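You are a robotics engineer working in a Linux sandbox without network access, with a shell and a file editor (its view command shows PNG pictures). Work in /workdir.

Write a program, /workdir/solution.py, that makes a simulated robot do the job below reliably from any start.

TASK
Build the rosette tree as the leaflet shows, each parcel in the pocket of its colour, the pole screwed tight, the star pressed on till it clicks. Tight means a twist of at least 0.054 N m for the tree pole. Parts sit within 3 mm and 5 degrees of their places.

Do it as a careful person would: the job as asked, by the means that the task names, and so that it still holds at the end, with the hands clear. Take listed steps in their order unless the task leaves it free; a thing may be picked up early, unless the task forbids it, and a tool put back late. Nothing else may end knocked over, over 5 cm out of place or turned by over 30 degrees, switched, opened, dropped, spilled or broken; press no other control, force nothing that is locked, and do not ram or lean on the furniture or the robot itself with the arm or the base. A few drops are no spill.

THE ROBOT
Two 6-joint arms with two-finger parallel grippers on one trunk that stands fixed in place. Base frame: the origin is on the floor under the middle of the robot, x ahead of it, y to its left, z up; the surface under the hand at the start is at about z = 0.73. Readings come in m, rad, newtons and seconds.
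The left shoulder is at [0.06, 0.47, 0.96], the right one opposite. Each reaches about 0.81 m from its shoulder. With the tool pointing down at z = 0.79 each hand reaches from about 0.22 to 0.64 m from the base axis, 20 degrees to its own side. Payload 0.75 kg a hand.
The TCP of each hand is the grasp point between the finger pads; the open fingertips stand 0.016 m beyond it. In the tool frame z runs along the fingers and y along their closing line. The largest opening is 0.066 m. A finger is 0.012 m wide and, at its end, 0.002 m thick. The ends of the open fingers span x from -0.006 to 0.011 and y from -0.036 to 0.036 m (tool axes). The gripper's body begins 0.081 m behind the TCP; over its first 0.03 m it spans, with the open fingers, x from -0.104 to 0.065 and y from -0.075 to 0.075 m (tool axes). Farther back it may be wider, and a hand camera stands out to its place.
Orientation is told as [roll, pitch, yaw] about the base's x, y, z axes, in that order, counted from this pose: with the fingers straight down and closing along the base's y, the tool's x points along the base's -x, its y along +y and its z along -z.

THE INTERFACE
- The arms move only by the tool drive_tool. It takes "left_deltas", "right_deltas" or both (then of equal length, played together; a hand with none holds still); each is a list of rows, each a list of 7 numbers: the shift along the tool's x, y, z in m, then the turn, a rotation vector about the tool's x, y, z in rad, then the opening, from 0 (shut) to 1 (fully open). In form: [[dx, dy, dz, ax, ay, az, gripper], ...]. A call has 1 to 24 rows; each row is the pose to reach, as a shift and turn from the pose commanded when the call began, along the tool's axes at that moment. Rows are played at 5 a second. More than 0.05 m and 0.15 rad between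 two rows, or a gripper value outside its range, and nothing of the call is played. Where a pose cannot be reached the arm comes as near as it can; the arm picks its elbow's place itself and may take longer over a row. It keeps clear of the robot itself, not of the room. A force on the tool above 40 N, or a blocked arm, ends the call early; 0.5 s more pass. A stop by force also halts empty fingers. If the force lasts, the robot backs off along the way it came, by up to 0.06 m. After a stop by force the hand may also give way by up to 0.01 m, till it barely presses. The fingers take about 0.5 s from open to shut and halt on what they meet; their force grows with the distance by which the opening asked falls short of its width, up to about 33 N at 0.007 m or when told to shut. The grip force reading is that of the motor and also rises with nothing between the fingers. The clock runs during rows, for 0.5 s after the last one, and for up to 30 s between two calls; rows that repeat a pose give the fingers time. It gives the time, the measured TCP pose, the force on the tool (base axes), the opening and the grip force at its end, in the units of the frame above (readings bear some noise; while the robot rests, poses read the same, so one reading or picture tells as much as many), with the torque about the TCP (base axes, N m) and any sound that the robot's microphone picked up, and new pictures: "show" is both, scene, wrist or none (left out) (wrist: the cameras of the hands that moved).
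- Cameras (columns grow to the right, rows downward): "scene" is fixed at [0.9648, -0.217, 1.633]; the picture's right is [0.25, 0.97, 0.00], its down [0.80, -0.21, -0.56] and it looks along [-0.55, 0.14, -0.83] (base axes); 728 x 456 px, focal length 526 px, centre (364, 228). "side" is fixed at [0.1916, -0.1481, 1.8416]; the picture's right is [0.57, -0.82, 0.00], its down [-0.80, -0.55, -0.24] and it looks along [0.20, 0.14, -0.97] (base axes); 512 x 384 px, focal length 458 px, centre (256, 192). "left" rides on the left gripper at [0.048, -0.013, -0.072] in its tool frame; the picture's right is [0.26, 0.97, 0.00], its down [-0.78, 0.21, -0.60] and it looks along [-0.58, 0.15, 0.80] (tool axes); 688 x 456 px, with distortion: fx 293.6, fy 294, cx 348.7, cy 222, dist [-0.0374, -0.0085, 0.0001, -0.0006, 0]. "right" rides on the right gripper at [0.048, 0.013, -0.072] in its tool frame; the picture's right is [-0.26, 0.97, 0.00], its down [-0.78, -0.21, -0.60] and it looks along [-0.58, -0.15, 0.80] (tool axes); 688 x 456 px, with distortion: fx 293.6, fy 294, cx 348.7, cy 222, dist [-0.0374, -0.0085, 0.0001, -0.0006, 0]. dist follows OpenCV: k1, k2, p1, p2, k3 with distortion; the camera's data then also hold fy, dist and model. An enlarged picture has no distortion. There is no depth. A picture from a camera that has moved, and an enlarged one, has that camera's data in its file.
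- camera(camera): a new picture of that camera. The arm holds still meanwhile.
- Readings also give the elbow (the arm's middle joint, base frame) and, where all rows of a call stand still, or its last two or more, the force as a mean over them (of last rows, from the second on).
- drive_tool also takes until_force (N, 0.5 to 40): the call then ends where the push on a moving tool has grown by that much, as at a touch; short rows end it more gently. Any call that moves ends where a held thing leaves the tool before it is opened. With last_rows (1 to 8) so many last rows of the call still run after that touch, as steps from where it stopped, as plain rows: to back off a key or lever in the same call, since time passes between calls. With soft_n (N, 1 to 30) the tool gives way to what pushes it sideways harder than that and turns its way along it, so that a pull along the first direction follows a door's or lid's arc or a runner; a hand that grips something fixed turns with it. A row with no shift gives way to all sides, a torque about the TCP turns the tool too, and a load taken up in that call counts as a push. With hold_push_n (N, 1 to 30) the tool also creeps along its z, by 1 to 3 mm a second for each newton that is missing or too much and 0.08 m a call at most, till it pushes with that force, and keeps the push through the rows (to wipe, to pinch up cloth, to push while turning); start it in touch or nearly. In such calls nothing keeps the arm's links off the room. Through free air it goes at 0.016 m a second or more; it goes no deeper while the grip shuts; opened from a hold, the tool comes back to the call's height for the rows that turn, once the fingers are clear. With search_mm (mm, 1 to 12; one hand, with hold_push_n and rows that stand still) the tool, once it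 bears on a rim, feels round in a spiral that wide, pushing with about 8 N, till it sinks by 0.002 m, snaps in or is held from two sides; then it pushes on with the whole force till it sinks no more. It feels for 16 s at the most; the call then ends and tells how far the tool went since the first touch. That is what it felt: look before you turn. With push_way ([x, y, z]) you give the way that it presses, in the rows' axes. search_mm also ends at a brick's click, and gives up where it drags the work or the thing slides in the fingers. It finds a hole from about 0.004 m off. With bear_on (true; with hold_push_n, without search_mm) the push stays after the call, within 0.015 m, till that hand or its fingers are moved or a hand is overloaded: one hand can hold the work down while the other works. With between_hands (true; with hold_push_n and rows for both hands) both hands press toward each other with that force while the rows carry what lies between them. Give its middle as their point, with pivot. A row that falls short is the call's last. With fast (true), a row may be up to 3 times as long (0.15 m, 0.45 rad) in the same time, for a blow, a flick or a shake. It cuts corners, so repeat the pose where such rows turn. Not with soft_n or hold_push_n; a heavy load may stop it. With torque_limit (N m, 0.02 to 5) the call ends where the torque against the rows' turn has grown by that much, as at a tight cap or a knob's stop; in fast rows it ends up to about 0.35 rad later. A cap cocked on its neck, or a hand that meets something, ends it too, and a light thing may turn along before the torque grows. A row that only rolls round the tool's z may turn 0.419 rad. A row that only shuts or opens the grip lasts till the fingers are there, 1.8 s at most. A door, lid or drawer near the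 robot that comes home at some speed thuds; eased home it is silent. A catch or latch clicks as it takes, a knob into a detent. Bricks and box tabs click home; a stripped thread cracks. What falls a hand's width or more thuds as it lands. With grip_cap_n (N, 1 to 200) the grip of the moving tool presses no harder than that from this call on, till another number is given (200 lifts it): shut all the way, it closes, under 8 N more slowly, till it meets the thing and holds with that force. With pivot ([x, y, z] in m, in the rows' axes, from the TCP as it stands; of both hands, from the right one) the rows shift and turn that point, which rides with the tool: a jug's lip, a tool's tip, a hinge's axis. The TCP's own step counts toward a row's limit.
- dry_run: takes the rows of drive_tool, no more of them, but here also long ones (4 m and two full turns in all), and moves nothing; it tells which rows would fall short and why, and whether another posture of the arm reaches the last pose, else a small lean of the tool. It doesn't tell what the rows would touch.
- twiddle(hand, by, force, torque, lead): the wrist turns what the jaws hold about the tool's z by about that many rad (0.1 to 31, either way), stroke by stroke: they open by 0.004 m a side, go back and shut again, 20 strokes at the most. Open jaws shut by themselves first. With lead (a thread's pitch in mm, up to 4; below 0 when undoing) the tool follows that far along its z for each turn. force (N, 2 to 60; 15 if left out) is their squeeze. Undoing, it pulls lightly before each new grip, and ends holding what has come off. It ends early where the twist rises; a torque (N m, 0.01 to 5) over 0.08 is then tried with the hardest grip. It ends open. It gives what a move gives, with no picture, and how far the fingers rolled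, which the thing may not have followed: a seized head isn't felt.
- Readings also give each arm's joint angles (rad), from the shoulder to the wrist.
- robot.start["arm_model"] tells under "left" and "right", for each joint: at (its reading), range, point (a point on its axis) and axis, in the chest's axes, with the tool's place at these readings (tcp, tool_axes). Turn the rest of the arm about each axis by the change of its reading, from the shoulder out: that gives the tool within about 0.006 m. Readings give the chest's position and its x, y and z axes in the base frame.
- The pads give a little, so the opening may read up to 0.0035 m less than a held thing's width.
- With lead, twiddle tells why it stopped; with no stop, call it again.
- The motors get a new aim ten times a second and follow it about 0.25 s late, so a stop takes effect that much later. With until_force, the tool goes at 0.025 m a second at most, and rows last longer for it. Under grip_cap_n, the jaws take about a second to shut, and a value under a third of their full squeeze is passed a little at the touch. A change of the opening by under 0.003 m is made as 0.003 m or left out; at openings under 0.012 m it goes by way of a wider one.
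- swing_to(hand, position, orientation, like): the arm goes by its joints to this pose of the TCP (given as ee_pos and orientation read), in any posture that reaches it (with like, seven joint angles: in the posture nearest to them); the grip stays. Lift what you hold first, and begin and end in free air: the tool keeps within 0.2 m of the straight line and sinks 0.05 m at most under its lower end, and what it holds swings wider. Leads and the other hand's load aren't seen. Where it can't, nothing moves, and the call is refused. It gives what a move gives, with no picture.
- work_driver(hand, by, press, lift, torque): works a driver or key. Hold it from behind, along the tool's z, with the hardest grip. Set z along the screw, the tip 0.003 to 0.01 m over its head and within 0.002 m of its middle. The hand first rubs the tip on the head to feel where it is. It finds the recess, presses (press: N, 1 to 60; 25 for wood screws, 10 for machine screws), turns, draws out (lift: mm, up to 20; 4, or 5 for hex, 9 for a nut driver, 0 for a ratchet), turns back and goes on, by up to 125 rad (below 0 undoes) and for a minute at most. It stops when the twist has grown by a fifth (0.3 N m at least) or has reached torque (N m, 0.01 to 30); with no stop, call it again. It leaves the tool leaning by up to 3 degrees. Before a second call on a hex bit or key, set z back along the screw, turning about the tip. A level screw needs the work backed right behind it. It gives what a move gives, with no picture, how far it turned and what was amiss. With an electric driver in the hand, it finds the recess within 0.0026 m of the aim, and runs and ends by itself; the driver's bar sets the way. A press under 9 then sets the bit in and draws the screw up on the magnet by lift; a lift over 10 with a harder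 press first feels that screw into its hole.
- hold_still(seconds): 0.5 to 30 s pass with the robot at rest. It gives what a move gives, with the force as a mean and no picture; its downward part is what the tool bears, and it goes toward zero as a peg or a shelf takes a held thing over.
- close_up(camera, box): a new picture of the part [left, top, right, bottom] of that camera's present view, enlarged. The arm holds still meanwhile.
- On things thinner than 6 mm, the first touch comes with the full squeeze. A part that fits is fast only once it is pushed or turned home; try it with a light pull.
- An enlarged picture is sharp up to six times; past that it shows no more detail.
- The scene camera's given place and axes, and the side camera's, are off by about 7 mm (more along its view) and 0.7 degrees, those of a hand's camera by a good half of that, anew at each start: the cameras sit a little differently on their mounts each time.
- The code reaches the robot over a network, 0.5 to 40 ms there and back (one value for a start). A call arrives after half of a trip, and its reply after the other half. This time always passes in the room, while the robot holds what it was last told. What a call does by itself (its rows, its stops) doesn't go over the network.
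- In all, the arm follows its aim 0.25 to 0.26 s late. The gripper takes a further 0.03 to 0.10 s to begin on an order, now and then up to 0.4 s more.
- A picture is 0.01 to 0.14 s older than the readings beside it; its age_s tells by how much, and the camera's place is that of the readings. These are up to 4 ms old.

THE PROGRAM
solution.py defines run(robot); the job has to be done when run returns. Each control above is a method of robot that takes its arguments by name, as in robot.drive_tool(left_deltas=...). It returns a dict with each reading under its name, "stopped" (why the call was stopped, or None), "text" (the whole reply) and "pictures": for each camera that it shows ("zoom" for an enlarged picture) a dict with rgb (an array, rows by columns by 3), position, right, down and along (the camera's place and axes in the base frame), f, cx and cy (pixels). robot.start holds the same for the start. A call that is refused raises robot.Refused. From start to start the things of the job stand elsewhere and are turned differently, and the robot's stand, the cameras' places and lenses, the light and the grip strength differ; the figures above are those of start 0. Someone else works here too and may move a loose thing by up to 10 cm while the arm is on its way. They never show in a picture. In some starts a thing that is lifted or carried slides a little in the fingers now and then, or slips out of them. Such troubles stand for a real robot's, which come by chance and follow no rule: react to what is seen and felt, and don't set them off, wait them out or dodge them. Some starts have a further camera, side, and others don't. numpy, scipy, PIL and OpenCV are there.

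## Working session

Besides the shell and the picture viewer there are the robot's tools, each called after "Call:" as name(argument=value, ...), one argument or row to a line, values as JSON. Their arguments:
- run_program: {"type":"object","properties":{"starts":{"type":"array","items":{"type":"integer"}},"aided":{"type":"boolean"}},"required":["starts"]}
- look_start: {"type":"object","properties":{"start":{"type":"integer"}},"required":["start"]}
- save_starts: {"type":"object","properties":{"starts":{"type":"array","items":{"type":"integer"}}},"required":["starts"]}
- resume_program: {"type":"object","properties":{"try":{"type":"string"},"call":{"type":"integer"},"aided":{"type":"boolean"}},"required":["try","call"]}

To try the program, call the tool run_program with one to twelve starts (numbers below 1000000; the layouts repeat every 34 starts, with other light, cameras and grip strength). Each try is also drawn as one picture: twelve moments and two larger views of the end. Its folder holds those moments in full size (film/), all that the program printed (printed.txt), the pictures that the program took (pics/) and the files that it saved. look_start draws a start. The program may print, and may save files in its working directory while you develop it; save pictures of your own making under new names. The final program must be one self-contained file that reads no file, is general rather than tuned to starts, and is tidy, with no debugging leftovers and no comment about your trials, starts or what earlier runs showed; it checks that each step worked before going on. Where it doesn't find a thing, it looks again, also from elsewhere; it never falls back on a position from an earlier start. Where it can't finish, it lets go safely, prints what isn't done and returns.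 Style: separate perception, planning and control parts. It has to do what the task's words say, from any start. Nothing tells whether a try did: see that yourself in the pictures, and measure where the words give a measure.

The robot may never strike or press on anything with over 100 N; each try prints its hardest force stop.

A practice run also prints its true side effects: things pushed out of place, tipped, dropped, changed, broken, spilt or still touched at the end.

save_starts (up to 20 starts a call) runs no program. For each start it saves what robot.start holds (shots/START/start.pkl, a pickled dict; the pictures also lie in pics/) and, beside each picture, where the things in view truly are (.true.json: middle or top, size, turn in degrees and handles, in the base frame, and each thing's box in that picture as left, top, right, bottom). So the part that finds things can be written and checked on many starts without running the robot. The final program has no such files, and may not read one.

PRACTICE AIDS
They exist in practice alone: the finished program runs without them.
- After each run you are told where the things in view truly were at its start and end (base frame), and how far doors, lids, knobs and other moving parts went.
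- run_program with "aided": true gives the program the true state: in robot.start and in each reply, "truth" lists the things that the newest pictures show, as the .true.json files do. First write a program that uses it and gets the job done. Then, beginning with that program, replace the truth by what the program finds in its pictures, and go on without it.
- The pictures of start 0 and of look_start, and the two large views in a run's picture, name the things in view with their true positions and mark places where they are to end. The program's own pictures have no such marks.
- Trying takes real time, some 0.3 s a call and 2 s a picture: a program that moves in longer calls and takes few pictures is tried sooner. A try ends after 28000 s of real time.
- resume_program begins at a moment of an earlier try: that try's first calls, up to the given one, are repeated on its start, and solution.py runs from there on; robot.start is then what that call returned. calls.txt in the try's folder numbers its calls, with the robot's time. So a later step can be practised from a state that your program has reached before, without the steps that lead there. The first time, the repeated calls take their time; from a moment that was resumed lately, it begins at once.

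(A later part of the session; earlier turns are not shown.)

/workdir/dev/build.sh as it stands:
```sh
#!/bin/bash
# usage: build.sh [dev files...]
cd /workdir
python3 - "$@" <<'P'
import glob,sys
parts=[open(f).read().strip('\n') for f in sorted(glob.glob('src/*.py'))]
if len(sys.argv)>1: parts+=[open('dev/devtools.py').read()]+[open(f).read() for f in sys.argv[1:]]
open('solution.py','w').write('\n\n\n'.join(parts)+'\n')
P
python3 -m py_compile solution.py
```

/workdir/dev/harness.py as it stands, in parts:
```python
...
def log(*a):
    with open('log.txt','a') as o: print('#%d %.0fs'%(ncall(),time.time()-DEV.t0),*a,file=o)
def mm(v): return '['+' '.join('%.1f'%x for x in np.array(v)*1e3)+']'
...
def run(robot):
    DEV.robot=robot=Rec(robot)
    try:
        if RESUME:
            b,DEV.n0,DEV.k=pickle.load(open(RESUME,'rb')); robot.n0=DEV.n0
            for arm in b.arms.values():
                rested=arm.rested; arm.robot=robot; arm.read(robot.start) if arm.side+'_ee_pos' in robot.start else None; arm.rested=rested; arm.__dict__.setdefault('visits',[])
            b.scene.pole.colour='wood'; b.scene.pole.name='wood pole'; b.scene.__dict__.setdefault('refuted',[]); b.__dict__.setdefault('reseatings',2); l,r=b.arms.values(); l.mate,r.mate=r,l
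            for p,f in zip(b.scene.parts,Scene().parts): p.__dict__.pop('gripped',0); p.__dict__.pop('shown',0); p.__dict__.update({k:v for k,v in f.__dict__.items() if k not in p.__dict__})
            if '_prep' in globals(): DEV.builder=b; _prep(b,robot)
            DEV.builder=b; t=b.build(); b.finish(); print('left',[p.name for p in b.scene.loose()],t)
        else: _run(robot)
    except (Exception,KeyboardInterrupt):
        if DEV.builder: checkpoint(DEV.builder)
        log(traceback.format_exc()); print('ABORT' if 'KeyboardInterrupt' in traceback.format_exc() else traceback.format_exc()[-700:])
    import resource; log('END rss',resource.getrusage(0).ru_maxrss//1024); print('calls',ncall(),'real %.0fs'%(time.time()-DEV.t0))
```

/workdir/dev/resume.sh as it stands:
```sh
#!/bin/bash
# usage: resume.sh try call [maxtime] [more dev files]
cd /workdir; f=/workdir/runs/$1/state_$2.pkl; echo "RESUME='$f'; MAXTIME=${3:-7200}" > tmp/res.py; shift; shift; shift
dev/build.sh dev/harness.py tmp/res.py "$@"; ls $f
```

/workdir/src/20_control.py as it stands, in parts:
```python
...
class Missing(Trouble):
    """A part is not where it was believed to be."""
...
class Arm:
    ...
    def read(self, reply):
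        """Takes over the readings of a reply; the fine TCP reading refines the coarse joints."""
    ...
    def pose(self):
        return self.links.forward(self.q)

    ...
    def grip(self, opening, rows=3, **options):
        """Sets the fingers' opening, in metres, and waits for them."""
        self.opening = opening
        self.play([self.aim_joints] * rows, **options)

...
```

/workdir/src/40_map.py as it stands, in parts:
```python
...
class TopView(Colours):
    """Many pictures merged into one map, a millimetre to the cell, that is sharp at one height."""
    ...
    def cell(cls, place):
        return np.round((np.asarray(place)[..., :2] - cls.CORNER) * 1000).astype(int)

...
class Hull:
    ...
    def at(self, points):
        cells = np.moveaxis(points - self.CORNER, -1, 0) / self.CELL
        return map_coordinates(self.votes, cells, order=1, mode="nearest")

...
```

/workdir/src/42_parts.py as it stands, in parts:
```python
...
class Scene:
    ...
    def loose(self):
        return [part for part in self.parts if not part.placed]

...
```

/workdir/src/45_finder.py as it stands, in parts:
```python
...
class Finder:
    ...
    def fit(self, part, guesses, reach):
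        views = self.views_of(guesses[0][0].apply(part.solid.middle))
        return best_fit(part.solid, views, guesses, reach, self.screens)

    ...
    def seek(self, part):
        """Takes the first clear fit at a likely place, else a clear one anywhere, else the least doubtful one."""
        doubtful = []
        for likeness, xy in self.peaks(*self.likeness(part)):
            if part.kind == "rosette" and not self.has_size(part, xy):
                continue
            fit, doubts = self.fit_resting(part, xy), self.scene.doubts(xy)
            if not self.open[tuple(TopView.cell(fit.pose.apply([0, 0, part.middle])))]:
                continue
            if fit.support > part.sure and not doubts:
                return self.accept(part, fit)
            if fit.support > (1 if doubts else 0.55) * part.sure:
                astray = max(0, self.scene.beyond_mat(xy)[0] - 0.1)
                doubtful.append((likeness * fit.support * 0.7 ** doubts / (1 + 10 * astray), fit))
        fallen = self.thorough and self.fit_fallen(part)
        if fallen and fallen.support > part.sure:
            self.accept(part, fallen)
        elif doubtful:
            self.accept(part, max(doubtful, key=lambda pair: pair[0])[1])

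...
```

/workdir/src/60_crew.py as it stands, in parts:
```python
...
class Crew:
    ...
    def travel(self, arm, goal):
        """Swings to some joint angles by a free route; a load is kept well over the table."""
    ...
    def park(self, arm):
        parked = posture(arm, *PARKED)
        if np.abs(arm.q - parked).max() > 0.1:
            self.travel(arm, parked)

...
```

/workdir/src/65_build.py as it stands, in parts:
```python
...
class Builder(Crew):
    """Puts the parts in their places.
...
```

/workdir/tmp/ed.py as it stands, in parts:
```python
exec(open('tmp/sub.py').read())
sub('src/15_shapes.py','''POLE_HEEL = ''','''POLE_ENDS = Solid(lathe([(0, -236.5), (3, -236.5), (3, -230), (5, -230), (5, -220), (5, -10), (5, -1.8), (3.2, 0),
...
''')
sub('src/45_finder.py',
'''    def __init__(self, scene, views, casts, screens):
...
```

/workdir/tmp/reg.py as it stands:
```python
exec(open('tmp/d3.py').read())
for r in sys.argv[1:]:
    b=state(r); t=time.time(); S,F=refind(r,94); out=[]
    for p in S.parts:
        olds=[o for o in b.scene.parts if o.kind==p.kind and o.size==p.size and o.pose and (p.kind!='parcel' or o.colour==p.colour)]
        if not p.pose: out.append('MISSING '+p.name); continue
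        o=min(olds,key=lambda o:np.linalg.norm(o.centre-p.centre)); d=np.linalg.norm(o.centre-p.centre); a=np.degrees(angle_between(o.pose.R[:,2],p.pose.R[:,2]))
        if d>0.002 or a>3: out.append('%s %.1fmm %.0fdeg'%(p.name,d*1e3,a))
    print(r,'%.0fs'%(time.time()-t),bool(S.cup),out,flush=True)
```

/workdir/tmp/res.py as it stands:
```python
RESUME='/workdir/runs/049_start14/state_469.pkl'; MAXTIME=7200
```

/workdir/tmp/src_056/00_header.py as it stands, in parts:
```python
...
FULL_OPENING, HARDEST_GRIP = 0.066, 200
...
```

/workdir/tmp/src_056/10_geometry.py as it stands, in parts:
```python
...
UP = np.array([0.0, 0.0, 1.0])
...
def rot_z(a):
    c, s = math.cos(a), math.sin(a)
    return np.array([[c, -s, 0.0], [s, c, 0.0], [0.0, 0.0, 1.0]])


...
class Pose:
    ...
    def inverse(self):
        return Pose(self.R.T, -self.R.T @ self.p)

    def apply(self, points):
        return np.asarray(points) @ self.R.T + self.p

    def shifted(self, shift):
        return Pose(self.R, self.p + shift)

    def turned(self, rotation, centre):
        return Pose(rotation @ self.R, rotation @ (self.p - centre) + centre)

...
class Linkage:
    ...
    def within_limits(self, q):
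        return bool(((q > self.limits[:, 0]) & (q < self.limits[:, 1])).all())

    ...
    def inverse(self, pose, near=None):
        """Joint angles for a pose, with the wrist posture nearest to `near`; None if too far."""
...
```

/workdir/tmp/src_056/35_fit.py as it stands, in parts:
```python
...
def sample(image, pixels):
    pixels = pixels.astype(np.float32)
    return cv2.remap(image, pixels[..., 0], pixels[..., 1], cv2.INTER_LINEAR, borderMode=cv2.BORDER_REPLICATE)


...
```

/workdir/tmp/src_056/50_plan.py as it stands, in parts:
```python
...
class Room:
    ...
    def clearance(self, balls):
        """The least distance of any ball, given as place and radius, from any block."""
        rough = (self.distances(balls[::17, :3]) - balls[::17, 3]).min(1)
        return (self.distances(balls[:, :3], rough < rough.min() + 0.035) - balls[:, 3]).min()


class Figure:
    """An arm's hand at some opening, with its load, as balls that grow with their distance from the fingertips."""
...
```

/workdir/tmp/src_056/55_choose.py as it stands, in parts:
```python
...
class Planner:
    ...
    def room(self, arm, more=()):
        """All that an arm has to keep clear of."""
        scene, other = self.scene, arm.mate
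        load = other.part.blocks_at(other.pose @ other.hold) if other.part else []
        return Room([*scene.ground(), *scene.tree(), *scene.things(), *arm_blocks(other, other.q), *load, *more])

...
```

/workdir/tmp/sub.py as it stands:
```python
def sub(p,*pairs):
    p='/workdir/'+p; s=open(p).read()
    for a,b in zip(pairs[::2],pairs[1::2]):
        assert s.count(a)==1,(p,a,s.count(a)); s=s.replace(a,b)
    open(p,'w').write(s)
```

```bash
cd /workdir && cat > tmp/e.py <<'E'
exec(open('tmp/sub.py').read())
sub('src/45_finder.py',
'''            if not self.open[tuple(TopView.cell(fit.pose.apply([0, 0, part.middle])))]:
''','''            if not sample(self.open, TopView.cell(fit.pose.apply([0, 0, part.middle]))[None, None, ::-1]).any():
''')
E
python3 tmp/e.py
(OMP_NUM_THREADS=1 python3 tmp/reg.py 055_start70 055_start71 055_start73 055_start76 055_start77 054_start18 054_start4 > tmp/o1.txt 2>&1 &  OMP_NUM_THREADS=1 python3 tmp/reg.py 055_start81 055_start83 055_start84 055_start85 055_start87 054_start6 054_start7 > tmp/o2.txt 2>&1; wait); cat tmp/o1.txt tmp/o2.txt; cat tmp/mock.py | head -70
```

```text
055_start70 8s True []
055_start71 7s True []
055_start73 9s True ['red bead 2.6mm 0deg']
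055_start76 8s True ['wood pole 3.2mm 1deg']
055_start77 9s True []
054_start18 8s True ['huge cream rosette 3.0mm 10deg', 'red bead 2.8mm 0deg', 'small green rosette 2.5mm 1deg']
054_start4 8s True ['wood pole 2.7mm 0deg']
055_start81 8s True []
055_start83 8s True ['blue parcel 3.8mm 0deg', 'wood pole 3.6mm 1deg', 'medium cream rosette 2.6mm 0deg']
055_start84 8s True ['wood pole 3.1mm 0deg']
055_start85 8s True []
055_start87 9s True []
054_start6 9s True []
054_start7 8s True ['wood pole 2.7mm 0deg']
exec(open('tmp/d3.py').read())
cv2.setNumThreads(1)
# logic and planner dry run with a perfect robot
class MF:
    def __init__(s,pose,spread=None): s.pose=pose; s.support=0.9; s.spread=[.004]*6
def _move(a,q): a.motor=np.array(q); a.aim_joints=a.motor; a.aim=a.links.forward(a.motor); N[0]+=1
def _play(a,c,**o):
    _move(a,c[-1]); a.width=a.opening if a.opening else 0.02
    a.squeeze=33
    a.sounds.append('snap')
Arm.play=_play; Arm.lag=lambda a,q,w:np.zeros(6)
def _aim(a,q): _move(a,q); return True
Arm.aim_at=_aim; Arm.interrupted=lambda a:False
def _look(a,*k): N[0]+=1; v=types.SimpleNamespace(screens=[],pose=a.camera_at(a.pose).pose,tool=a.pose); v.moved=lambda c:v; return v
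Arm.look=_look
anchored_on_base=lambda v,*a:v; bearings=lambda *a:Pose()
gauge=lambda s,v,p,*a:MF(p); gauge_held=gauge_crosswise=gauge; gauge_shown=lambda part,v,p,*a:(p,0.9); gauge_gap=lambda *a:0.0
gauge_lying=lambda part,*a:MF(part.pose)
Builder.seek_on_tree=lambda s,p:None
Builder.survey=lambda s,parts:(_ for _ in ()).throw(KeyboardInterrupt())
_re=Builder.run_errand
def re_(b,e):
    out.append('%s%s:%s%.0f%s'%(e.part.name[:3],e.part.kind[:1],e.take.arm.side[0].upper(),e.cost,'*' if e.spot else '')); _re(b,e)
checkpoint=lambda *a:None; log=lambda *a:None
Builder.run_errand=re_
def _t(s,*a):
    Exception.__init__(s,*a)
    out.append('T<%s>'%a[0])
Trouble.__init__=_t
_ts=Planner.twin_stroke
def ts(p):
    t0=time.process_time(); r=_ts(p); print('   twin',p.scene.base.p[:2],[(x.arm.side,'%.1f l%.2f n%d'%(x.cost,x.grasp.lean,len(x.poses)-2),round(np.degrees(math.atan2(x.poses[1].R[1,2],x.poses[1].R[0,2]))),'%.2f'%x.poses[1].p[2]) for x in r],'%.1fs'%(time.process_time()-t0)); return r
Planner.twin_stroke=ts
_pw=Builder.post_watcher
def pw(b,run,tools,targets,*k):
    S=_pw(b,run,tools,targets,*k); w=run.arm.mate; p=targets[0][1].p
    c=[w.camera_at(w.links.forward(q)).pose.p-p for q in S]
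    (W if targets[0][0] is POLE_TOP else WF).append([round(np.degrees(angle_between(c[0]*[1,1,0],c[1]*[1,1,0])))]+[round(np.linalg.norm(x)*100) for x in c])
    return S
Builder.post_watcher=pw
def fresh(old):
    s=Scene()
    for k in 'mat leaflet base cup posts'.split(): setattr(s,k,getattr(old,k))
    left=list(old.parts)
    for p in s.parts:
        o=next(o for o in left if o.name==p.name); left.remove(o); p.pose,p.spread=o.pose,o.spread
    return s
_route=route
def route(f,room,s,g,*m,**k):
    if k: out.append("Tm%.3f"%k['margin'])
    try: return _route(f,room,s,g,*m,**k)
    except Trouble:
        pickle.dump((b,f,room,s,g),open("tmp/route.pkl","wb")); out.append("T"+traceback.extract_stack()[-3].name+traceback.extract_stack()[-4].name); raise
_tr=Builder.travel
def tr(b,arm,goal):
    q0=arm.q.copy(); path=[q0]; sw=Arm.swing
    def swing(a,q): path.append(np.array(q)); sw(a,q)
    Arm.swing=swing
    try: _tr(b,arm,goal)
    finally: Arm.swing=sw
    if arm.part:
        P=np.array([arm.links.forward(a+(c-a)*t).p for a,c in zip(path,path[1:]) for t in np.linspace(0,1,12)])
        LP.append((arm.part.name,P,b.scene.mat))
Builder.travel=tr
for st in map(int,sys.argv[1:]):
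    LP=[]; N=[0]; out=[]; W=[]; t=time.process_time()
    b=Builder(FakeRobot(st)); b.scene=b.planner.scene=fresh(pickle.load(open(f'tmp/scene_{st}.pkl','rb'))); WF=[]
    for a in b.arms.values(): a.motor=posture(a,*PARKED); a.reply={'stopped':None,a.side+'_grasp_force':0}
    b.SETBACKS=4
    try: b.build(); b.finish()
```

```bash
cd /workdir && sed -i "s/o=next(o for o in left if o.name==p.name)/o=next(o for o in left if o.name.replace('wooden','wood')==p.name)/" tmp/mock.py && (OMP_NUM_THREADS=1 timeout 560 python3 tmp/mock.py 0 3 5 > tmp/o1.txt 2>&1 &  OMP_NUM_THREADS=1 timeout 560 python3 tmp/mock.py 7 9 16 > tmp/o2.txt 2>&1; wait); cat tmp/o1.txt tmp/o2.txt | cut -c1-400
```

```text
   twin [ 0.5248 -0.0622] [('left', '0.0 l1.40 n3', -45, '0.89'), ('right', '0.2 l1.40 n3', 90, '0.97')] 0.9s
0 left 0 calls 959 cpu 64 sep 41 85 dist 15 41 foot [[55, 40, 20]] 
   mat [[0.298, -0.406], [0.846, 0.284]] out: [] len 8.4 edge 0.08 top 1.14
   twin [ 0.5211 -0.0111] [('left', '0.0 l1.40 n3', -45, '0.89'), ('right', '0.2 l1.40 n3', 90, '0.97')] 1.0s
3 left 0 calls 967 cpu 61 sep 42 86 dist 15 27 foot [[85, 40, 20]] 
   mat [[0.294, -0.356], [0.848, 0.334]] out: [] len 8.2 edge 0.14 top 1.14
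   twin [ 0.4705 -0.0665] [('left', '0.0 l1.40 n3', -46, '0.89'), ('right', '0.2 l1.40 n3', 104, '0.97')] 1.0s
5 left 0 calls 1029 cpu 98 sep 56 86 dist 15 41 foot [[84, 40, 20]] redb:R10* redp:R9*
   mat [[0.244, -0.412], [0.802, 0.279]] out: [] len 8.6 edge 0.16 top 1.14
   twin [ 0.5242 -0.2112] [] 0.4s
7 left 0 calls 972 cpu 45 sep 29 57 dist 20 40 foot [[57, 40, 40]] brot:R5 giar:L5* redb:L4*
   mat [[0.298, -0.552], [0.85, 0.135]] out: [] len 8.2 edge 0.17 top 1.17
   twin [ 0.4782 -0.0574] [('left', '0.0 l1.40 n3', -45, '0.89'), ('right', '0.2 l1.40 n3', 105, '0.97')] 1.1s
9 left 0 calls 962 cpu 66 sep 56 86 dist 15 41 foot [[85, 40, 20]] 
   mat [[0.252, -0.402], [0.81, 0.289]] out: [] len 7.9 edge 0.07 top 1.08
   twin [ 0.4787 -0.0606] [('left', '0.0 l1.40 n3', -45, '0.89'), ('right', '0.2 l1.40 n3', 105, '0.97')] 1.0s
16 left 0 calls 956 cpu 72 sep 56 86 dist 15 41 foot [[85, 40, 20]] 
   mat [[0.252, -0.406], [0.802, 0.286]] out: [] len 8.0 edge 0.08 top 1.14
```

```bash
cd /workdir && dev/resume.sh 055_start73 401 900
```

```text
/workdir/runs/055_start73/state_401.pkl
```

Call:
resume_program(
  try="055_start73",
  call=401,
)

```text
start 73: the program ran to its end; ended at 1088 s after 429 calls; force stops 0; side effects: none; picture: runs/057_start73/film.png
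truly, at the start (base frame, m): red toy parcel middle [0.36, -0.136, 0.751], turned 157.0 degrees; blue toy parcel middle [0.276, 0.049, 0.751], turned -32.0 degrees; red toy parcel middle [0.569, -0.052, 0.751], turned -116.0 degrees; blue toy parcel middle [0.545, -0.234, 0.751], turned 135.0 degrees; tree trunk middle [0.567, 0.004, 0.764], turned -104.0 degrees; giant green rosette middle [0.532, 0.202, 0.751], turned -90.0 degrees; red spacer bead middle [0.443, 0.367, 0.735], turned 123.0 degrees; huge cream rosette middle [0.571, -0.416, 0.749], turned -99.0 degrees; red spacer bead middle [0.367, 0.095, 0.744], turned 81.0 degrees; large green rosette middle [0.442, -0.217, 0.75], turned -90.0 degrees; red spacer bead middle [0.251, 0.173, 0.744], turned -5.0 degrees; medium cream rosette middle [0.442, 0.09, 0.75], turned -90.0 degrees; red spacer bead middle [0.256, -0.035, 0.744], turned -129.0 degrees; small green rosette middle [0.395, -0.4, 0.75], turned 68.0 degrees; red spacer bead middle [0.302, -0.008, 0.744], turned -50.0 degrees; little cream rosette middle [0.328, 0.219, 0.749], turned 49.0 degrees
truly, at the end (base frame, m): red toy parcel middle [0.507, -0.096, 0.765], turned 179.0 degrees; blue toy parcel middle [0.508, -0.024, 0.765], turned 179.0 degrees; red toy parcel middle [0.437, -0.024, 0.765], turned 89.0 degrees; blue toy parcel middle [0.436, -0.095, 0.765], turned -1.0 degrees; tree trunk middle [0.567, 0.004, 0.764], turned -104.0 degrees; giant green rosette middle [0.532, 0.202, 0.751], turned -90.0 degrees; red spacer bead middle [0.443, 0.367, 0.735], turned 123.0 degrees; huge cream rosette middle [0.571, -0.417, 0.749], turned -100.0 degrees; red spacer bead middle [0.367, 0.095, 0.744], turned 81.0 degrees; large green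 rosette middle [0.442, -0.217, 0.75], turned -90.0 degrees; red spacer bead middle [0.251, 0.173, 0.744], turned -5.0 degrees; medium cream rosette middle [0.442, 0.09, 0.75], turned -90.0 degrees; red spacer bead middle [0.256, -0.035, 0.744], turned -129.0 degrees; small green rosette middle [0.395, -0.4, 0.75], turned 68.0 degrees; red spacer bead middle [0.302, -0.008, 0.744], turned -50.0 degrees; little cream rosette middle [0.328, 0.219, 0.749], turned 49.0 degrees
Setback: the red parcel is not where it was seen.
ABORT
calls 830 real 1018s
```

```bash
cd /workdir; grep -E "ERRAND|TROUBLE|SURVEY|DELIVER|GAP|TWIN" runs/057_start73/log.txt | head -40; dev/resume.sh 055_start71 1491 900
```

```text
#401 261s ERRAND red parcel right lean 0.35 cost 8.7 at [561.3 -68.3 749.2] spot [294.5 73.5 761.9]
#407 273s TROUBLE the red parcel is not where it was seen
#508 370s SURVEY missing: []
#508 404s ERRAND red parcel right lean 0.8 cost 40.2 at [559.3 -69.7 752.2] spot [339.5 -91.5 761.9]
#545 470s ERRAND red parcel right lean 0.35 cost 0.1 at [340.9 -88.8 751.2] 
#563 486s DELIVER red parcel 5
#589 514s ERRAND wood pole right lean 1.4 cost 0.0 at [555.7 -166.9 753.1] 
#606 531s DELIVER wood pole 10
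#643 608s    GAP 2.50
#652 631s    GAP 2.20
#662 654s    GAP 2.30
#671 677s    GAP 2.10
#682 701s    GAP 1.80
#691 726s    GAP 1.50
#700 750s    GAP 1.40
#709 773s    GAP 1.10
#722 800s    GAP 0.90
#731 824s    GAP 0.60
#743 849s    GAP 0.30
#754 875s    GAP -0.20
#766 901s    GAP -0.20
#779 927s    GAP -0.20
#788 951s    GAP -0.20
#799 977s    GAP -0.20
#826 1011s    TWIN 31.6 31.8 0.0062 0.0078 [] []
/workdir/runs/055_start71/state_1491.pkl
```

Call:
resume_program(
  try="055_start71",
  call=1491,
)

```text
start 71: the program ran to its end; ended at 1927 s after 0 calls; force stops 0; side effects: none; picture: runs/058_start71/film.png
truly, at the start (base frame, m): red toy parcel middle [0.36, -0.045, 0.751], turned 138.0 degrees; blue toy parcel middle [0.41, 0.05, 0.751], turned 132.0 degrees; red toy parcel middle [0.304, 0.112, 0.751], turned 97.0 degrees; blue toy parcel middle [0.405, -0.138, 0.751], turned -164.0 degrees; tree trunk middle [0.568, 0.137, 0.764], turned 136.0 degrees; giant green rosette middle [0.589, 0.347, 0.75], turned 149.0 degrees; red spacer bead middle [0.292, 0.214, 0.741], turned -148.0 degrees; huge cream rosette middle [0.635, -0.324, 0.751], turned -113.0 degrees; red spacer bead middle [0.384, 0.227, 0.744], turned -6.0 degrees; large green rosette middle [0.492, -0.167, 0.75], turned -90.0 degrees; red spacer bead middle [0.307, 0.295, 0.744], turned -32.0 degrees; medium cream rosette middle [0.492, 0.14, 0.75], turned -90.0 degrees; red spacer bead middle [0.411, 0.102, 0.744], turned -67.0 degrees; small green rosette middle [0.454, -0.294, 0.75], turned 75.0 degrees; red spacer bead middle [0.402, -0.001, 0.744], turned -95.0 degrees; little cream rosette middle [0.418, 0.354, 0.746], turned 117.0 degrees
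truly, at the end (base frame, m): red toy parcel middle [0.487, 0.026, 0.765], turned 89.0 degrees; blue toy parcel middle [0.558, 0.025, 0.765], turned -91.0 degrees; red toy parcel middle [0.557, -0.046, 0.765], turned -1.0 degrees; blue toy parcel middle [0.486, -0.046, 0.765], turned -91.0 degrees; tree trunk middle [0.523, -0.01, 0.786], turned 173.0 degrees; giant green rosette middle [0.523, -0.01, 0.814], turned 142.0 degrees; red spacer bead middle [0.522, -0.01, 0.955], turned -26.0 degrees; huge cream rosette middle [0.522, -0.01, 0.839], turned -134.0 degrees; red spacer bead middle [0.522, -0.01, 0.905], turned -39.0 degrees; large green rosette middle [0.522, -0.01, 0.864], turned -51.0 degrees; red spacer bead middle [0.522, -0.01, 0.88], turned -37.0 degrees; medium cream rosette middle [0.522, -0.01, 0.889], turned -141.0 degrees; red spacer bead middle [0.523, -0.01, 0.831], turned -110.0 degrees; small green rosette middle [0.522, -0.01, 0.914], turned 82.0 degrees; red spacer bead middle [0.522, -0.01, 0.93], turned -41.0 degrees; little cream rosette middle [0.522, -0.01, 0.94], turned 73.0 degrees
ABORT
calls 1491 real 2123s
```

```bash
cd /workdir && sed -i "s/^    DEV.robot=robot=Rec(robot)$/    DEV.robot=robot=Rec(robot); DEV.t0=time.time()/" dev/harness.py && dev/resume.sh 055_start71 1491 3600; grep -E "ERRAND|TROUBLE|SURVEY|DELIVER" runs/055_start71/log.txt | tail -32 | head -14
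```

```text
/workdir/runs/055_start71/state_1491.pkl
#1548 3792s ERRAND gold star right lean 1.4 cost 0.8 at [525.0 -7.3 983.2] 
#1568 3976s TROUBLE the right arm did not get there: stopped in row 2 (right hand): the force on the tool passed its limit at 40 N (the readings are from after the stop); the commanded pose is now the measured one
#1569 3985s ERRAND gold star right lean 1.4 cost 0.7 at [524.3 -6.3 983.5] 
#1582 4148s TROUBLE the right arm did not get there: stopped in row 3 (right hand): the force on the tool passed its limit at 40 N (the readings are from after the stop); the commanded pose is now the measured one
#1582 4148s ERRAND gold star right lean 1.4 cost 1.1 at [526.8 -6.6 980.1] 
#1587 4184s TROUBLE the gold star is not where it was seen
#1597 4266s ERRAND gold star right lean 1.4 cost 0.8 at [525.6 -7.3 983.3] 
#1613 4446s TROUBLE the right arm did not get there: stopped in row 2 (right hand): the force on the tool passed its limit at 42 N (the readings are from after the stop); the commanded pose is now the measured one
#1614 4466s ERRAND gold star right lean 1.4 cost 0.5 at [530.4 -0.9 985.5] 
#1621 4527s TROUBLE the gold star is not where it was seen
#1631 4552s TROUBLE the gold star is not where it was seen
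#1729 4639s SURVEY missing: ['gold star']
#1729 4639s TROUBLE there is no way to bring the gold star
#1737 4661s TROUBLE the gold star is not where it was seen
```

Call:
resume_program(
  try="055_start71",
  call=1491,
)

```text
start 71: the program ran to its end; ended at 2017 s after 76 calls; force stops 0; side effects: none; picture: runs/059_start71/film.png
truly, at the start (base frame, m): red toy parcel middle [0.36, -0.045, 0.751], turned 138.0 degrees; blue toy parcel middle [0.41, 0.05, 0.751], turned 132.0 degrees; red toy parcel middle [0.304, 0.112, 0.751], turned 97.0 degrees; blue toy parcel middle [0.405, -0.138, 0.751], turned -164.0 degrees; tree trunk middle [0.568, 0.137, 0.764], turned 136.0 degrees; giant green rosette middle [0.589, 0.347, 0.75], turned 149.0 degrees; red spacer bead middle [0.292, 0.214, 0.741], turned -148.0 degrees; huge cream rosette middle [0.635, -0.324, 0.751], turned -113.0 degrees; red spacer bead middle [0.384, 0.227, 0.744], turned -6.0 degrees; large green rosette middle [0.492, -0.167, 0.75], turned -90.0 degrees; red spacer bead middle [0.307, 0.295, 0.744], turned -32.0 degrees; medium cream rosette middle [0.492, 0.14, 0.75], turned -90.0 degrees; red spacer bead middle [0.411, 0.102, 0.744], turned -67.0 degrees; small green rosette middle [0.454, -0.294, 0.75], turned 75.0 degrees; red spacer bead middle [0.402, -0.001, 0.744], turned -95.0 degrees; little cream rosette middle [0.418, 0.354, 0.746], turned 117.0 degrees
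truly, at the end (base frame, m): red toy parcel middle [0.487, 0.026, 0.765], turned 89.0 degrees; blue toy parcel middle [0.558, 0.025, 0.765], turned -91.0 degrees; red toy parcel middle [0.557, -0.046, 0.765], turned -1.0 degrees; blue toy parcel middle [0.486, -0.046, 0.765], turned -91.0 degrees; tree trunk middle [0.523, -0.01, 0.786], turned 173.0 degrees; giant green rosette middle [0.522, -0.01, 0.814], turned 142.0 degrees; red spacer bead middle [0.522, -0.01, 0.955], turned -26.0 degrees; huge cream rosette middle [0.522, -0.01, 0.839], turned -134.0 degrees; large green rosette middle [0.522, -0.01, 0.864], turned -51.0 degrees; medium cream rosette middle [0.522, -0.01, 0.889], turned -142.0 degrees; small green rosette middle [0.522, -0.01, 0.914], turned 82.0 degrees; little cream rosette middle [0.522, -0.01, 0.94], turned 73.0 degrees; tiny green rosette middle [0.522, -0.01, 0.965], turned 23.0 degrees; tree pole middle [0.522, -0.01, 0.872], turned -131.0 degrees; gold tree star middle [0.522, -0.01, 1.004], turned 93.0 degrees
left [] None
calls 1567 real 174s
```

```bash
cd /workdir && cat > dev/slips.py <<'E'
MAXT=40; MAXTIME=12000
_deliver0=Builder.deliver
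def _dropping(b,arm):
    part=arm.part; base=b.scene.base
    if not hasattr(b,'todo'):
        b.rng=rng=np.random.default_rng(int(abs(base.p[0])*1e6)); b.todo={4,5,int(rng.integers(4)),19,*map(int,rng.choice(range(6,19,2),2,replace=False)),*map(int,rng.choice(range(7,19,2),2,replace=False))}
    k=len(b.scene.parts)-len(b.scene.loose())
    if k not in b.todo: return _deliver0(b,arm)
    b.todo.discard(k); b.park(arm.mate)
    goal=base.p+UP*(0.06 if part.kind=='parcel' else 0.26 if part.kind!='pole' else 0.05); s=b.rng.uniform(0.1,0.8)
    here=np.array([0,0,part.middle]); now=(arm.pose@arm.hold).apply(here); p=now+(goal-now)*s; p[2]=now[2]+(goal[2]-now[2])*min(1,1.3*s)
    for yaw in (0,0.3,-0.3,0.7,-0.7,1.2,-1.2):
        q=arm.links.inverse(arm.pose.turned(rot_z(yaw),now).shifted(p-now),arm.q)
        if q is not None and arm.links.within_limits(q) and b.planner.room(arm).clearance(Figure(arm,arm.width,True).at(q))>0.015: break
    else: q=arm.q
    b.travel(arm,q); at=(arm.pose@arm.hold).apply(here); arm.part=None; b.brought=part; arm.grip(FULL_OPENING)
    log('DROP',part.name,mm(at)); raise Missing('DROPPED '+part.name)
Builder.deliver=_dropping
E
dev/build.sh dev/harness.py dev/slips.py
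```

```text
(no output)
```

Call:
run_program(
  starts=[138,145,150,153],
)

```text
start 138: the program ran to its end; ended at 1946 s after 1501 calls; force stops 0; side effects: none; picture: runs/060_start138/film.png
truly, at the start (base frame, m): red toy parcel middle [0.304, -0.143, 0.751], turned -95.0 degrees; blue toy parcel middle [0.337, 0.058, 0.751], turned 92.0 degrees; red toy parcel middle [0.341, -0.006, 0.751], turned 98.0 degrees; blue toy parcel middle [0.611, -0.047, 0.751], turned -10.0 degrees; tree trunk middle [0.627, 0.187, 0.764], turned -17.0 degrees; giant green rosette middle [0.635, 0.319, 0.751], turned -116.0 degrees; red spacer bead middle [0.349, 0.302, 0.744], turned 139.0 degrees; huge cream rosette middle [0.601, -0.336, 0.751], turned 57.0 degrees; red spacer bead middle [0.474, 0.343, 0.74], turned 124.0 degrees; large green rosette middle [0.492, -0.167, 0.75], turned -90.0 degrees; red spacer bead middle [0.49, 0.411, 0.735], turned 88.0 degrees; medium cream rosette middle [0.492, 0.14, 0.75], turned -90.0 degrees; red spacer bead middle [0.412, 0.045, 0.744], turned -90.0 degrees; small green rosette middle [0.444, -0.352, 0.75], turned -143.0 degrees; red spacer bead middle [0.354, 0.103, 0.744], turned -29.0 degrees; little cream rosette middle [0.316, 0.17, 0.749], turned 178.0 degrees
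truly, at the end (base frame, m): 
did not converge")
numpy.linalg.LinAlgError: Eigenvalues did not converge

Setback: Eigenvalues did not converge.
FAULT ^^^^^^^^^^^
    w = gufunc(a, signature=signature)
    raise LinAlgError("Eigenvalues did not converge")
numpy.linalg.LinAlgError: Eigenvalues did not converge

Setback: Eigenvalues did not converge.
FAULT ^^^^^^^^^^^
    w = gufunc(a, signature=signature)
    raise LinAlgError("Eigenvalues did not converge")
numpy.linalg.LinAlgError: Eigenvalues did not converge

Setback: Eigenvalues did not converge.
FAULT ^^^^^^^^^^^
    w = gufunc(a, signature=signature)
    raise LinAlgError("Eigenvalues did not converge")
numpy.linalg.LinAlgError: Eigenvalues did not converge

Setback: Eigenvalues did not converge.
FAULT ^^^^^^^^^^^
    w = gufunc(a, signature=signature)
    raise LinAlgError("Eigenvalues did not converge")
numpy.linalg.LinAlgError: Eigenvalues did not converge

Setback: Eigenvalues did not converge.
Not done (Eigenvalues did not converge); not in place: red bead, red bead, red bead, medium cream rosette, small green rosette, little cream rosette, tiny green rosette, gold star
calls 1486 real 2384s

start 145: the program ran to its end; ended at 4055 s after 3415 calls; force stops 0; side effects: none; picture: runs/060_start145/film.png
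truly, at the start (base frame, m): red toy parcel middle [0.363, -0.123, 0.751], turned -87.0 degrees; blue toy parcel middle [0.29, 0.048, 0.751], turned 27.0 degrees; red toy parcel middle [0.355, 0.052, 0.751], turned -77.0 degrees; blue toy parcel middle [0.361, -0.247, 0.751], turned 113.0 degrees; tree trunk middle [0.525, 0.049, 0.764], turned 171.0 degrees; giant green rosette middle [0.56, 0.269, 0.751], turned -113.0 degrees; red spacer bead middle [0.309, 0.263, 0.744], turned 103.0 degrees; huge cream rosette middle [0.518, -0.436, 0.748], turned -173.0 degrees; red spacer bead middle [0.432, 0.357, 0.735], turned -63.0 degrees; large green rosette middle [0.442, -0.217, 0.75], turned -90.0 degrees; red spacer bead middle [0.256, 0.132, 0.744], turned 53.0 degrees; medium cream rosette middle [0.378, 0.153, 0.75], turned 150.0 degrees; red spacer bead middle [0.362, -0.005, 0.744], turned -90.0 degrees; small green rosette middle [0.383, -0.42, 0.747], turned 13.0 degrees; red spacer bead middle [0.362, -0.06, 0.744], turned -90.0 degrees; little cream rosette middle [0.402, 0.261, 0.749], turned -91.0 degrees
truly, at the end (base frame, m): red toy parcel middle [0.507, -0.096, 0.765], turned 179.0 degrees; blue toy parcel middle [0.508, -0.025, 0.765], turned -91.0 degrees; red toy parcel middle [0.437, -0.024, 0.765], turned 179.0 degrees; blue toy parcel middle [0.436, -0.095, 0.765], turned 179.0 degrees; tree trunk middle [0.473, -0.06, 0.786], turned 82.0 degrees; giant green rosette middle [0.472, -0.059, 0.814], turned -141.0 degrees; red spacer bead middle [0.472, -0.059, 0.831], turned 82.0 degrees; huge cream rosette middle [0.472, -0.06, 0.839], turned -130.0 degrees; red spacer bead middle [0.472, -0.06, 0.915], turned -102.0 degrees; large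 green rosette middle [0.472, -0.06, 0.864], turned -38.0 degrees; red spacer bead middle [0.472, -0.06, 0.855], turned 80.0 degrees; medium cream rosette middle [0.472, -0.06, 0.889], turned 173.0 degrees; red spacer bead middle [0.472, -0.06, 0.905], turned -31.0 degrees; small green rosette middle [0.419, -0.276, 0.75], turned 17.0 degrees; red spacer bead middle [0.472, -0.06, 0.88], turned -38.0 degrees; little cream rosette middle [0.472, -0.06, 0.935], turned -142.0 degrees
Setback: DROPPED red parcel.
Setback: DROPPED wood pole.
Setback: the wood pole has shifted.
#811 ['heard: thud']
Setback: DROPPED brown trunk.
#1052 ['heard: thud']
Setback: DROPPED red bead.
#1469 ['heard: thud']
Setback: DROPPED medium cream rosette.
Setback: the medium cream rosette is not where it was seen.
Setback: the medium cream rosette is not where it was seen.
#1720 ['heard: thud']
Setback: DROPPED red bead.
#1913 ['heard: thud']
Setback: DROPPED small green rosette.
Setback: the red bead is not where it was seen.
Setback: the red bead has shifted.
Setback: the red bead has shifted.
Setback: the red bead is not where it was seen.
Setback: the red bead is not where it was seen.
Setback: the red bead is not where it was seen.
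Setback: the red bead is not where it was seen.
Setback: there is no way to bring the red bead.
Setback: the red bead is not where it was seen.
Setback: there is no way to bring the red bead.
Setback: the red bead has shifted.
Setback: the red bead is not where it was seen.
Setback: the red bead is not where it was seen.
Setback: there is no way to bring the red bead.
Setback: the red bead is not where it was seen.
Setback: there is no way to bring the red bead.
ABORT
calls 3381 real 4493s

start 150: the program ran to its end; ended at 2222 s after 1772 calls; force stops 2, the hardest at 40 N; side effects: none; picture: runs/060_start150/film.png
truly, at the start (base frame, m): red toy parcel middle [0.425, -0.051, 0.751], turned -11.0 degrees; blue toy parcel middle [0.355, 0.032, 0.751], turned -7.0 degrees; red toy parcel middle [0.308, 0.039, 0.751], turned -149.0 degrees; blue toy parcel middle [0.308, -0.125, 0.751], turned -74.0 degrees; tree trunk middle [0.59, 0.123, 0.764], turned 51.0 degrees; giant green rosette middle [0.602, 0.304, 0.751], turned 144.0 degrees; red spacer bead middle [0.361, 0.262, 0.744], turned 171.0 degrees; huge cream rosette middle [0.593, -0.314, 0.751], turned -61.0 degrees; red spacer bead middle [0.351, 0.123, 0.744], turned -149.0 degrees; large green rosette middle [0.492, -0.167, 0.75], turned -90.0 degrees; red spacer bead middle [0.332, 0.313, 0.744], turned -134.0 degrees; medium cream rosette middle [0.448, 0.203, 0.75], turned -94.0 degrees; red spacer bead middle [0.298, -0.02, 0.744], turned -67.0 degrees; small green rosette middle [0.396, -0.346, 0.75], turned -53.0 degrees; red spacer bead middle [0.412, -0.01, 0.744], turned -90.0 degrees; little cream rosette middle [0.401, 0.324, 0.749], turned 7.0 degrees
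truly, at the end (base frame, m): red toy parcel middle [0.488, 0.026, 0.765], turned -91.0 degrees; blue toy parcel middle [0.559, 0.025, 0.765], turned 89.0 degrees; red toy parcel middle [0.558, -0.046, 0.765], turned 179.0 degrees; blue toy parcel middle [0.486, -0.046, 0.765], turned -91.0 degrees; tree trunk middle [0.522, -0.009, 0.786], turned 37.0 degrees; giant green rosette middle [0.522, -0.01, 0.814], turned 127.0 degrees; red spacer bead middle [0.361, 0.262, 0.744], turned 171.0 degrees; huge cream rosette middle [0.522, -0.01, 0.839], turned 22.0 degrees; red spacer bead middle [0.523, -0.01, 0.831], turned -161.0 degrees; large green rosette middle [0.523, -0.01, 0.864], turned -83.0 degrees; red spacer bead middle [0.522, -0.01, 0.856], turned -49.0 degrees; medium cream rosette middle [0.499, 0.087, 0.762], turned -89.0 degrees; red spacer bead middle [0.523, -0.01, 0.88], turned -142.0 degrees; small green rosette middle [0.396, -0.346, 0.75], turned -53.0 degrees; red spacer bead middle [0.412, -0.01, 0.744], turned -90.0 degrees; little cream rosette middle [0.401, 0.324, 0.749], turned 7.0 degrees
did not converge")
numpy.linalg.LinAlgError: Eigenvalues did not converge

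Setback: Eigenvalues did not converge.
FAULT ^^^^^^^^^^^
    w = gufunc(a, signature=signature)
    raise LinAlgError("Eigenvalues did not converge")
numpy.linalg.LinAlgError: Eigenvalues did not converge

Setback: Eigenvalues did not converge.
FAULT ^^^^^^^^^^^
    w = gufunc(a, signature=signature)
    raise LinAlgError("Eigenvalues did not converge")
numpy.linalg.LinAlgError: Eigenvalues did not converge

Setback: Eigenvalues did not converge.
FAULT ^^^^^^^^^^^
    w = gufunc(a, signature=signature)
    raise LinAlgError("Eigenvalues did not converge")
numpy.linalg.LinAlgError: Eigenvalues did not converge

Setback: Eigenvalues did not converge.
FAULT ^^^^^^^^^^^
    w = gufunc(a, signature=signature)
    raise LinAlgError("Eigenvalues did not converge")
numpy.linalg.LinAlgError: Eigenvalues did not converge

Setback: Eigenvalues did not converge.
Not done (Eigenvalues did not converge); not in place: red bead, red bead, medium cream rosette, red bead, small green rosette, little cream rosette, tiny green rosette, gold star
calls 1760 real 2488s

start 153: the program ran to its end; ended at 3268 s after 2729 calls; force stops 0; side effects: none; picture: runs/060_start153/film.png
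truly, at the start (base frame, m): red toy parcel middle [0.347, -0.141, 0.751], turned -99.0 degrees; blue toy parcel middle [0.311, -0.031, 0.751], turned -139.0 degrees; red toy parcel middle [0.467, -0.007, 0.751], turned 25.0 degrees; blue toy parcel middle [0.421, -0.13, 0.751], turned 2.0 degrees; tree trunk middle [0.603, 0.055, 0.764], turned 147.0 degrees; giant green rosette middle [0.627, 0.21, 0.751], turned -138.0 degrees; red spacer bead middle [0.421, 0.018, 0.744], turned 114.0 degrees; huge cream rosette middle [0.642, -0.44, 0.751], turned 98.0 degrees; red spacer bead middle [0.475, 0.304, 0.735], turned 81.0 degrees; large green rosette middle [0.492, -0.267, 0.75], turned -90.0 degrees; red spacer bead middle [0.336, 0.101, 0.744], turned -178.0 degrees; medium cream rosette middle [0.456, 0.127, 0.75], turned -168.0 degrees; red spacer bead middle [0.62, -0.096, 0.744], turned -21.0 degrees; small green rosette middle [0.509, -0.444, 0.75], turned 81.0 degrees; red spacer bead middle [0.361, -0.099, 0.744], turned -168.0 degrees; little cream rosette middle [0.342, 0.28, 0.74], turned -135.0 degrees
truly, at the end (base frame, m): red toy parcel middle [0.559, -0.15, 0.765], turned 179.0 degrees; blue toy parcel middle [0.488, -0.149, 0.765], turned 179.0 degrees; red toy parcel middle [0.489, -0.077, 0.765], turned -1.0 degrees; blue toy parcel middle [0.56, -0.078, 0.765], turned -1.0 degrees; tree trunk middle [0.524, -0.114, 0.786], turned 6.0 degrees; giant green rosette middle [0.525, -0.114, 0.814], turned -174.0 degrees; red spacer bead middle [0.524, -0.114, 0.905], turned 155.0 degrees; huge cream rosette middle [0.524, -0.114, 0.839], turned -158.0 degrees; red spacer bead middle [0.524, -0.113, 0.955], turned -8.0 degrees; large green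 rosette middle [0.524, -0.113, 0.864], turned -33.0 degrees; red spacer bead middle [0.524, -0.113, 0.88], turned 114.0 degrees; medium cream rosette middle [0.524, -0.114, 0.889], turned -127.0 degrees; red spacer bead middle [0.524, -0.114, 0.856], turned -17.0 degrees; small green rosette middle [0.524, -0.113, 0.914], turned 37.0 degrees; red spacer bead middle [0.524, -0.113, 0.93], turned -154.0 degrees; little cream rosette middle [0.524, -0.113, 0.94], turned -134.0 degrees
Setback: DROPPED red parcel.
Setback: DROPPED wood pole.
#796 ['heard: thud']
Setback: DROPPED brown trunk.
#1068 ['heard: thud']
Setback: DROPPED red bead.
Setback: the red bead is not where it was seen.
#1465 ['heard: thud']
Setback: DROPPED red bead.
#1652 ['heard: thud']
Setback: DROPPED large green rosette.
#2030 ['heard: thud']
Setback: DROPPED small green rosette.
#2514 ['heard: thud']
Setback: DROPPED gold star.
The tree is built.
calls 2702 real 3793s
```

```bash
cd /workdir; for s in 138 150; do echo == $s; grep -E "ERRAND|TROUBLE|SURVEY|DROP" runs/060_start$s/log.txt | cut -c1-200 | tail -32; grep -m1 -A22 Traceback runs/060_start$s/log.txt | grep -v "\^\^" | cut -c1-160; done
```

```text
== 138
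#958 1506s SURVEY missing: []
#958 1510s ERRAND brown trunk left lean 1.5 cost 3.9 at [558.7 100.0 748.7] 
#1013 1594s ERRAND giant green rosette left lean 0.92 cost 0.3 at [636.2 320.6 743.9] 
#1078 1716s ERRAND red bead left lean 0.92 cost 0.1 at [491.2 412.4 733.0] 
#1145 1814s ERRAND huge cream rosette right lean 0.92 cost 0.3 at [604.2 -334.7 740.3] 
#1202 1913s ERRAND red bead left lean 0.92 cost 0.1 at [350.0 302.7 743.1] 
#1266 2002s ERRAND large green rosette right lean 0.92 cost 0.2 at [493.5 -165.7 741.3] 
#1343 2170s ERRAND red bead right lean 0.78 cost 0.2 at [354.6 103.0 744.3] 
#1397 2263s ERRAND medium cream rosette left lean 0.92 cost 0.2 at [493.2 141.5 742.7] 
#1418 2287s DROP medium cream rosette [505.3 86.1 910.7]
#1418 2287s TROUBLE DROPPED medium cream rosette
#1427 2302s TROUBLE the medium cream rosette does not sit in its place
#1434 2314s ERRAND medium cream rosette right lean 0.92 cost 0.6 at [518.6 -13.2 975.1] 
#1441 2324s TROUBLE the medium cream rosette is not where it was seen
#1452 2338s TROUBLE the medium cream rosette does not sit in its place
#1460 2350s ERRAND medium cream rosette left lean 1.05 cost 1.0 at [527.4 -12.0 979.0] 
#1464 2357s TROUBLE the medium cream rosette has shifted
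#1464 2358s ERRAND medium cream rosette right lean 0.92 cost 1.1 at [516.5 1.3 979.3] 
#1471 2366s TROUBLE the medium cream rosette has shifted
#1471 2366s ERRAND medium cream rosette right lean 1.5 cost 1.2 at [524.0 -11.5 986.1] 
#1472 2368s ERRAND medium cream rosette right lean 1.5 cost 1.2 at [524.0 -11.5 986.1] 
#1473 2369s ERRAND medium cream rosette right lean 1.5 cost 1.2 at [524.0 -11.5 986.1] 
#1474 2370s ERRAND medium cream rosette right lean 1.5 cost 1.2 at [524.0 -11.5 986.1] 
#1475 2372s ERRAND medium cream rosette right lean 1.5 cost 1.2 at [524.0 -11.5 986.1] 
#1476 2373s ERRAND medium cream rosette right lean 1.5 cost 1.2 at [524.0 -11.5 986.1] 
#1477 2374s ERRAND medium cream rosette right lean 1.5 cost 1.2 at [524.0 -11.5 986.1] 
#1478 2375s ERRAND medium cream rosette right lean 1.5 cost 1.2 at [524.0 -11.5 986.1] 
#1479 2376s ERRAND medium cream rosette right lean 1.5 cost 1.2 at [524.0 -11.5 986.1] 
#1480 2378s ERRAND medium cream rosette right lean 1.5 cost 1.2 at [524.0 -11.5 986.1] 
#1481 2379s ERRAND medium cream rosette right lean 1.5 cost 1.2 at [524.0 -11.5 986.1] 
#1482 2380s ERRAND medium cream rosette right lean 1.5 cost 1.2 at [524.0 -11.5 986.1] 
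#1483 2381s ERRAND medium cream rosette right lean 1.5 cost 1.2 at [524.0 -11.5 986.1] 
#1472 2368s Traceback (most recent call last):
  File "solution.py", line 2902, in _step
    try: _build(b)
  File "solution.py", line 2742, in step
    self.run_errand(errand)
  File "solution.py", line 2862, in g
    r=f(s,*a,**k)
  File "solution.py", line 2666, in run_errand
    self.take(errand.part, errand.take)
  File "solution.py", line 2273, in take
    stops = vantages(arm, room, tools, run.joints[0], targets, screens, run.poses[-1])
  File "solution.py", line 1951, in vantages
    best = max(pairs, key=lambda pair: np.linalg.eigvalsh(pair[0][0] + pair[1][0])[0], default=None)
  File "solution.py", line 1951, in <lambda>
    best = max(pairs, key=lambda pair: np.linalg.eigvalsh(pair[0][0] + pair[1][0])[0], default=None)
    w = gufunc(a, signature=signature)
    raise LinAlgError("Eigenvalues did not converge")
== 150
#1252 1749s ERRAND red bead left lean 0.92 cost 0.1 at [355.6 122.3 744.8] 
#1307 1817s ERRAND huge cream rosette right lean 0.92 cost 0.2 at [594.9 -316.2 747.6] 
#1370 1934s ERRAND red bead left lean 0.92 cost 0.2 at [337.4 312.6 744.4] 
#1393 1959s DROP red bead [407.7 194.5 904.4]
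#1393 1959s TROUBLE DROPPED red bead
#1403 1972s TROUBLE the red bead is not where it was seen
#1411 1985s TROUBLE the red bead is not where it was seen
#1511 2055s SURVEY missing: []
#1511 2058s ERRAND red bead left lean 0.92 cost 0.2 at [371.5 196.2 744.4] 
#1562 2130s ERRAND large green rosette right lean 0.92 cost 0.1 at [329.4 -101.9 746.3] 
#1645 2332s ERRAND red bead right lean 0.92 cost 0.2 at [301.9 -20.5 745.0] 
#1698 2405s ERRAND medium cream rosette left lean 0.92 cost 0.2 at [453.6 201.4 745.6] 
#1720 2438s DROP medium cream rosette [491.1 88.1 954.0]
#1720 2438s TROUBLE DROPPED medium cream rosette
#1729 2449s TROUBLE the medium cream rosette is not where it was seen
#1736 2459s ERRAND medium cream rosette right lean 0.78 cost 0.2 at [518.4 -11.7 978.8] 
#1743 2467s TROUBLE the medium cream rosette has shifted
#1743 2467s ERRAND medium cream rosette left lean 1.5 cost 1.2 at [530.4 -16.7 987.2] 
#1746 2472s ERRAND medium cream rosette left lean 1.5 cost 1.2 at [530.4 -16.7 987.2] 
#1747 2473s ERRAND medium cream rosette left lean 1.5 cost 1.2 at [530.4 -16.7 987.2] 
#1748 2474s ERRAND medium cream rosette left lean 1.5 cost 1.2 at [530.4 -16.7 987.2] 
#1749 2475s ERRAND medium cream rosette left lean 1.5 cost 1.2 at [530.4 -16.7 987.2] 
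#1750 2476s ERRAND medium cream rosette left lean 1.5 cost 1.2 at [530.4 -16.7 987.2] 
#1751 2477s ERRAND medium cream rosette left lean 1.5 cost 1.2 at [530.4 -16.7 987.2] 
#1752 2479s ERRAND medium cream rosette left lean 1.5 cost 1.2 at [530.4 -16.7 987.2] 
#1753 2480s ERRAND medium cream rosette left lean 1.5 cost 1.2 at [530.4 -16.7 987.2] 
#1754 2481s ERRAND medium cream rosette left lean 1.5 cost 1.2 at [530.4 -16.7 987.2] 
#1755 2482s ERRAND medium cream rosette left lean 1.5 cost 1.2 at [530.4 -16.7 987.2] 
#1756 2484s ERRAND medium cream rosette left lean 1.5 cost 1.2 at [530.4 -16.7 987.2] 
#1757 2485s ERRAND medium cream rosette left lean 1.5 cost 1.2 at [530.4 -16.7 987.2] 
#1758 2486s ERRAND medium cream rosette left lean 1.5 cost 1.2 at [530.4 -16.7 987.2] 
#1759 2487s ERRAND medium cream rosette left lean 1.5 cost 1.2 at [530.4 -16.7 987.2] 
#1746 2471s Traceback (most recent call last):
  File "solution.py", line 2902, in _step
    try: _build(b)
  File "solution.py", line 2742, in step
    self.run_errand(errand)
  File "solution.py", line 2862, in g
    r=f(s,*a,**k)
  File "solution.py", line 2666, in run_errand
    self.take(errand.part, errand.take)
  File "solution.py", line 2273, in take
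    stops = vantages(arm, room, tools, run.joints[0], targets, screens, run.poses[-1])
  File "solution.py", line 1951, in vantages
    best = max(pairs, key=lambda pair: np.linalg.eigvalsh(pair[0][0] + pair[1][0])[0], default=None)
  File "solution.py", line 1951, in <lambda>
    best = max(pairs, key=lambda pair: np.linalg.eigvalsh(pair[0][0] + pair[1][0])[0], default=None)
    w = gufunc(a, signature=signature)
    raise LinAlgError("Eigenvalues did not converge")
```

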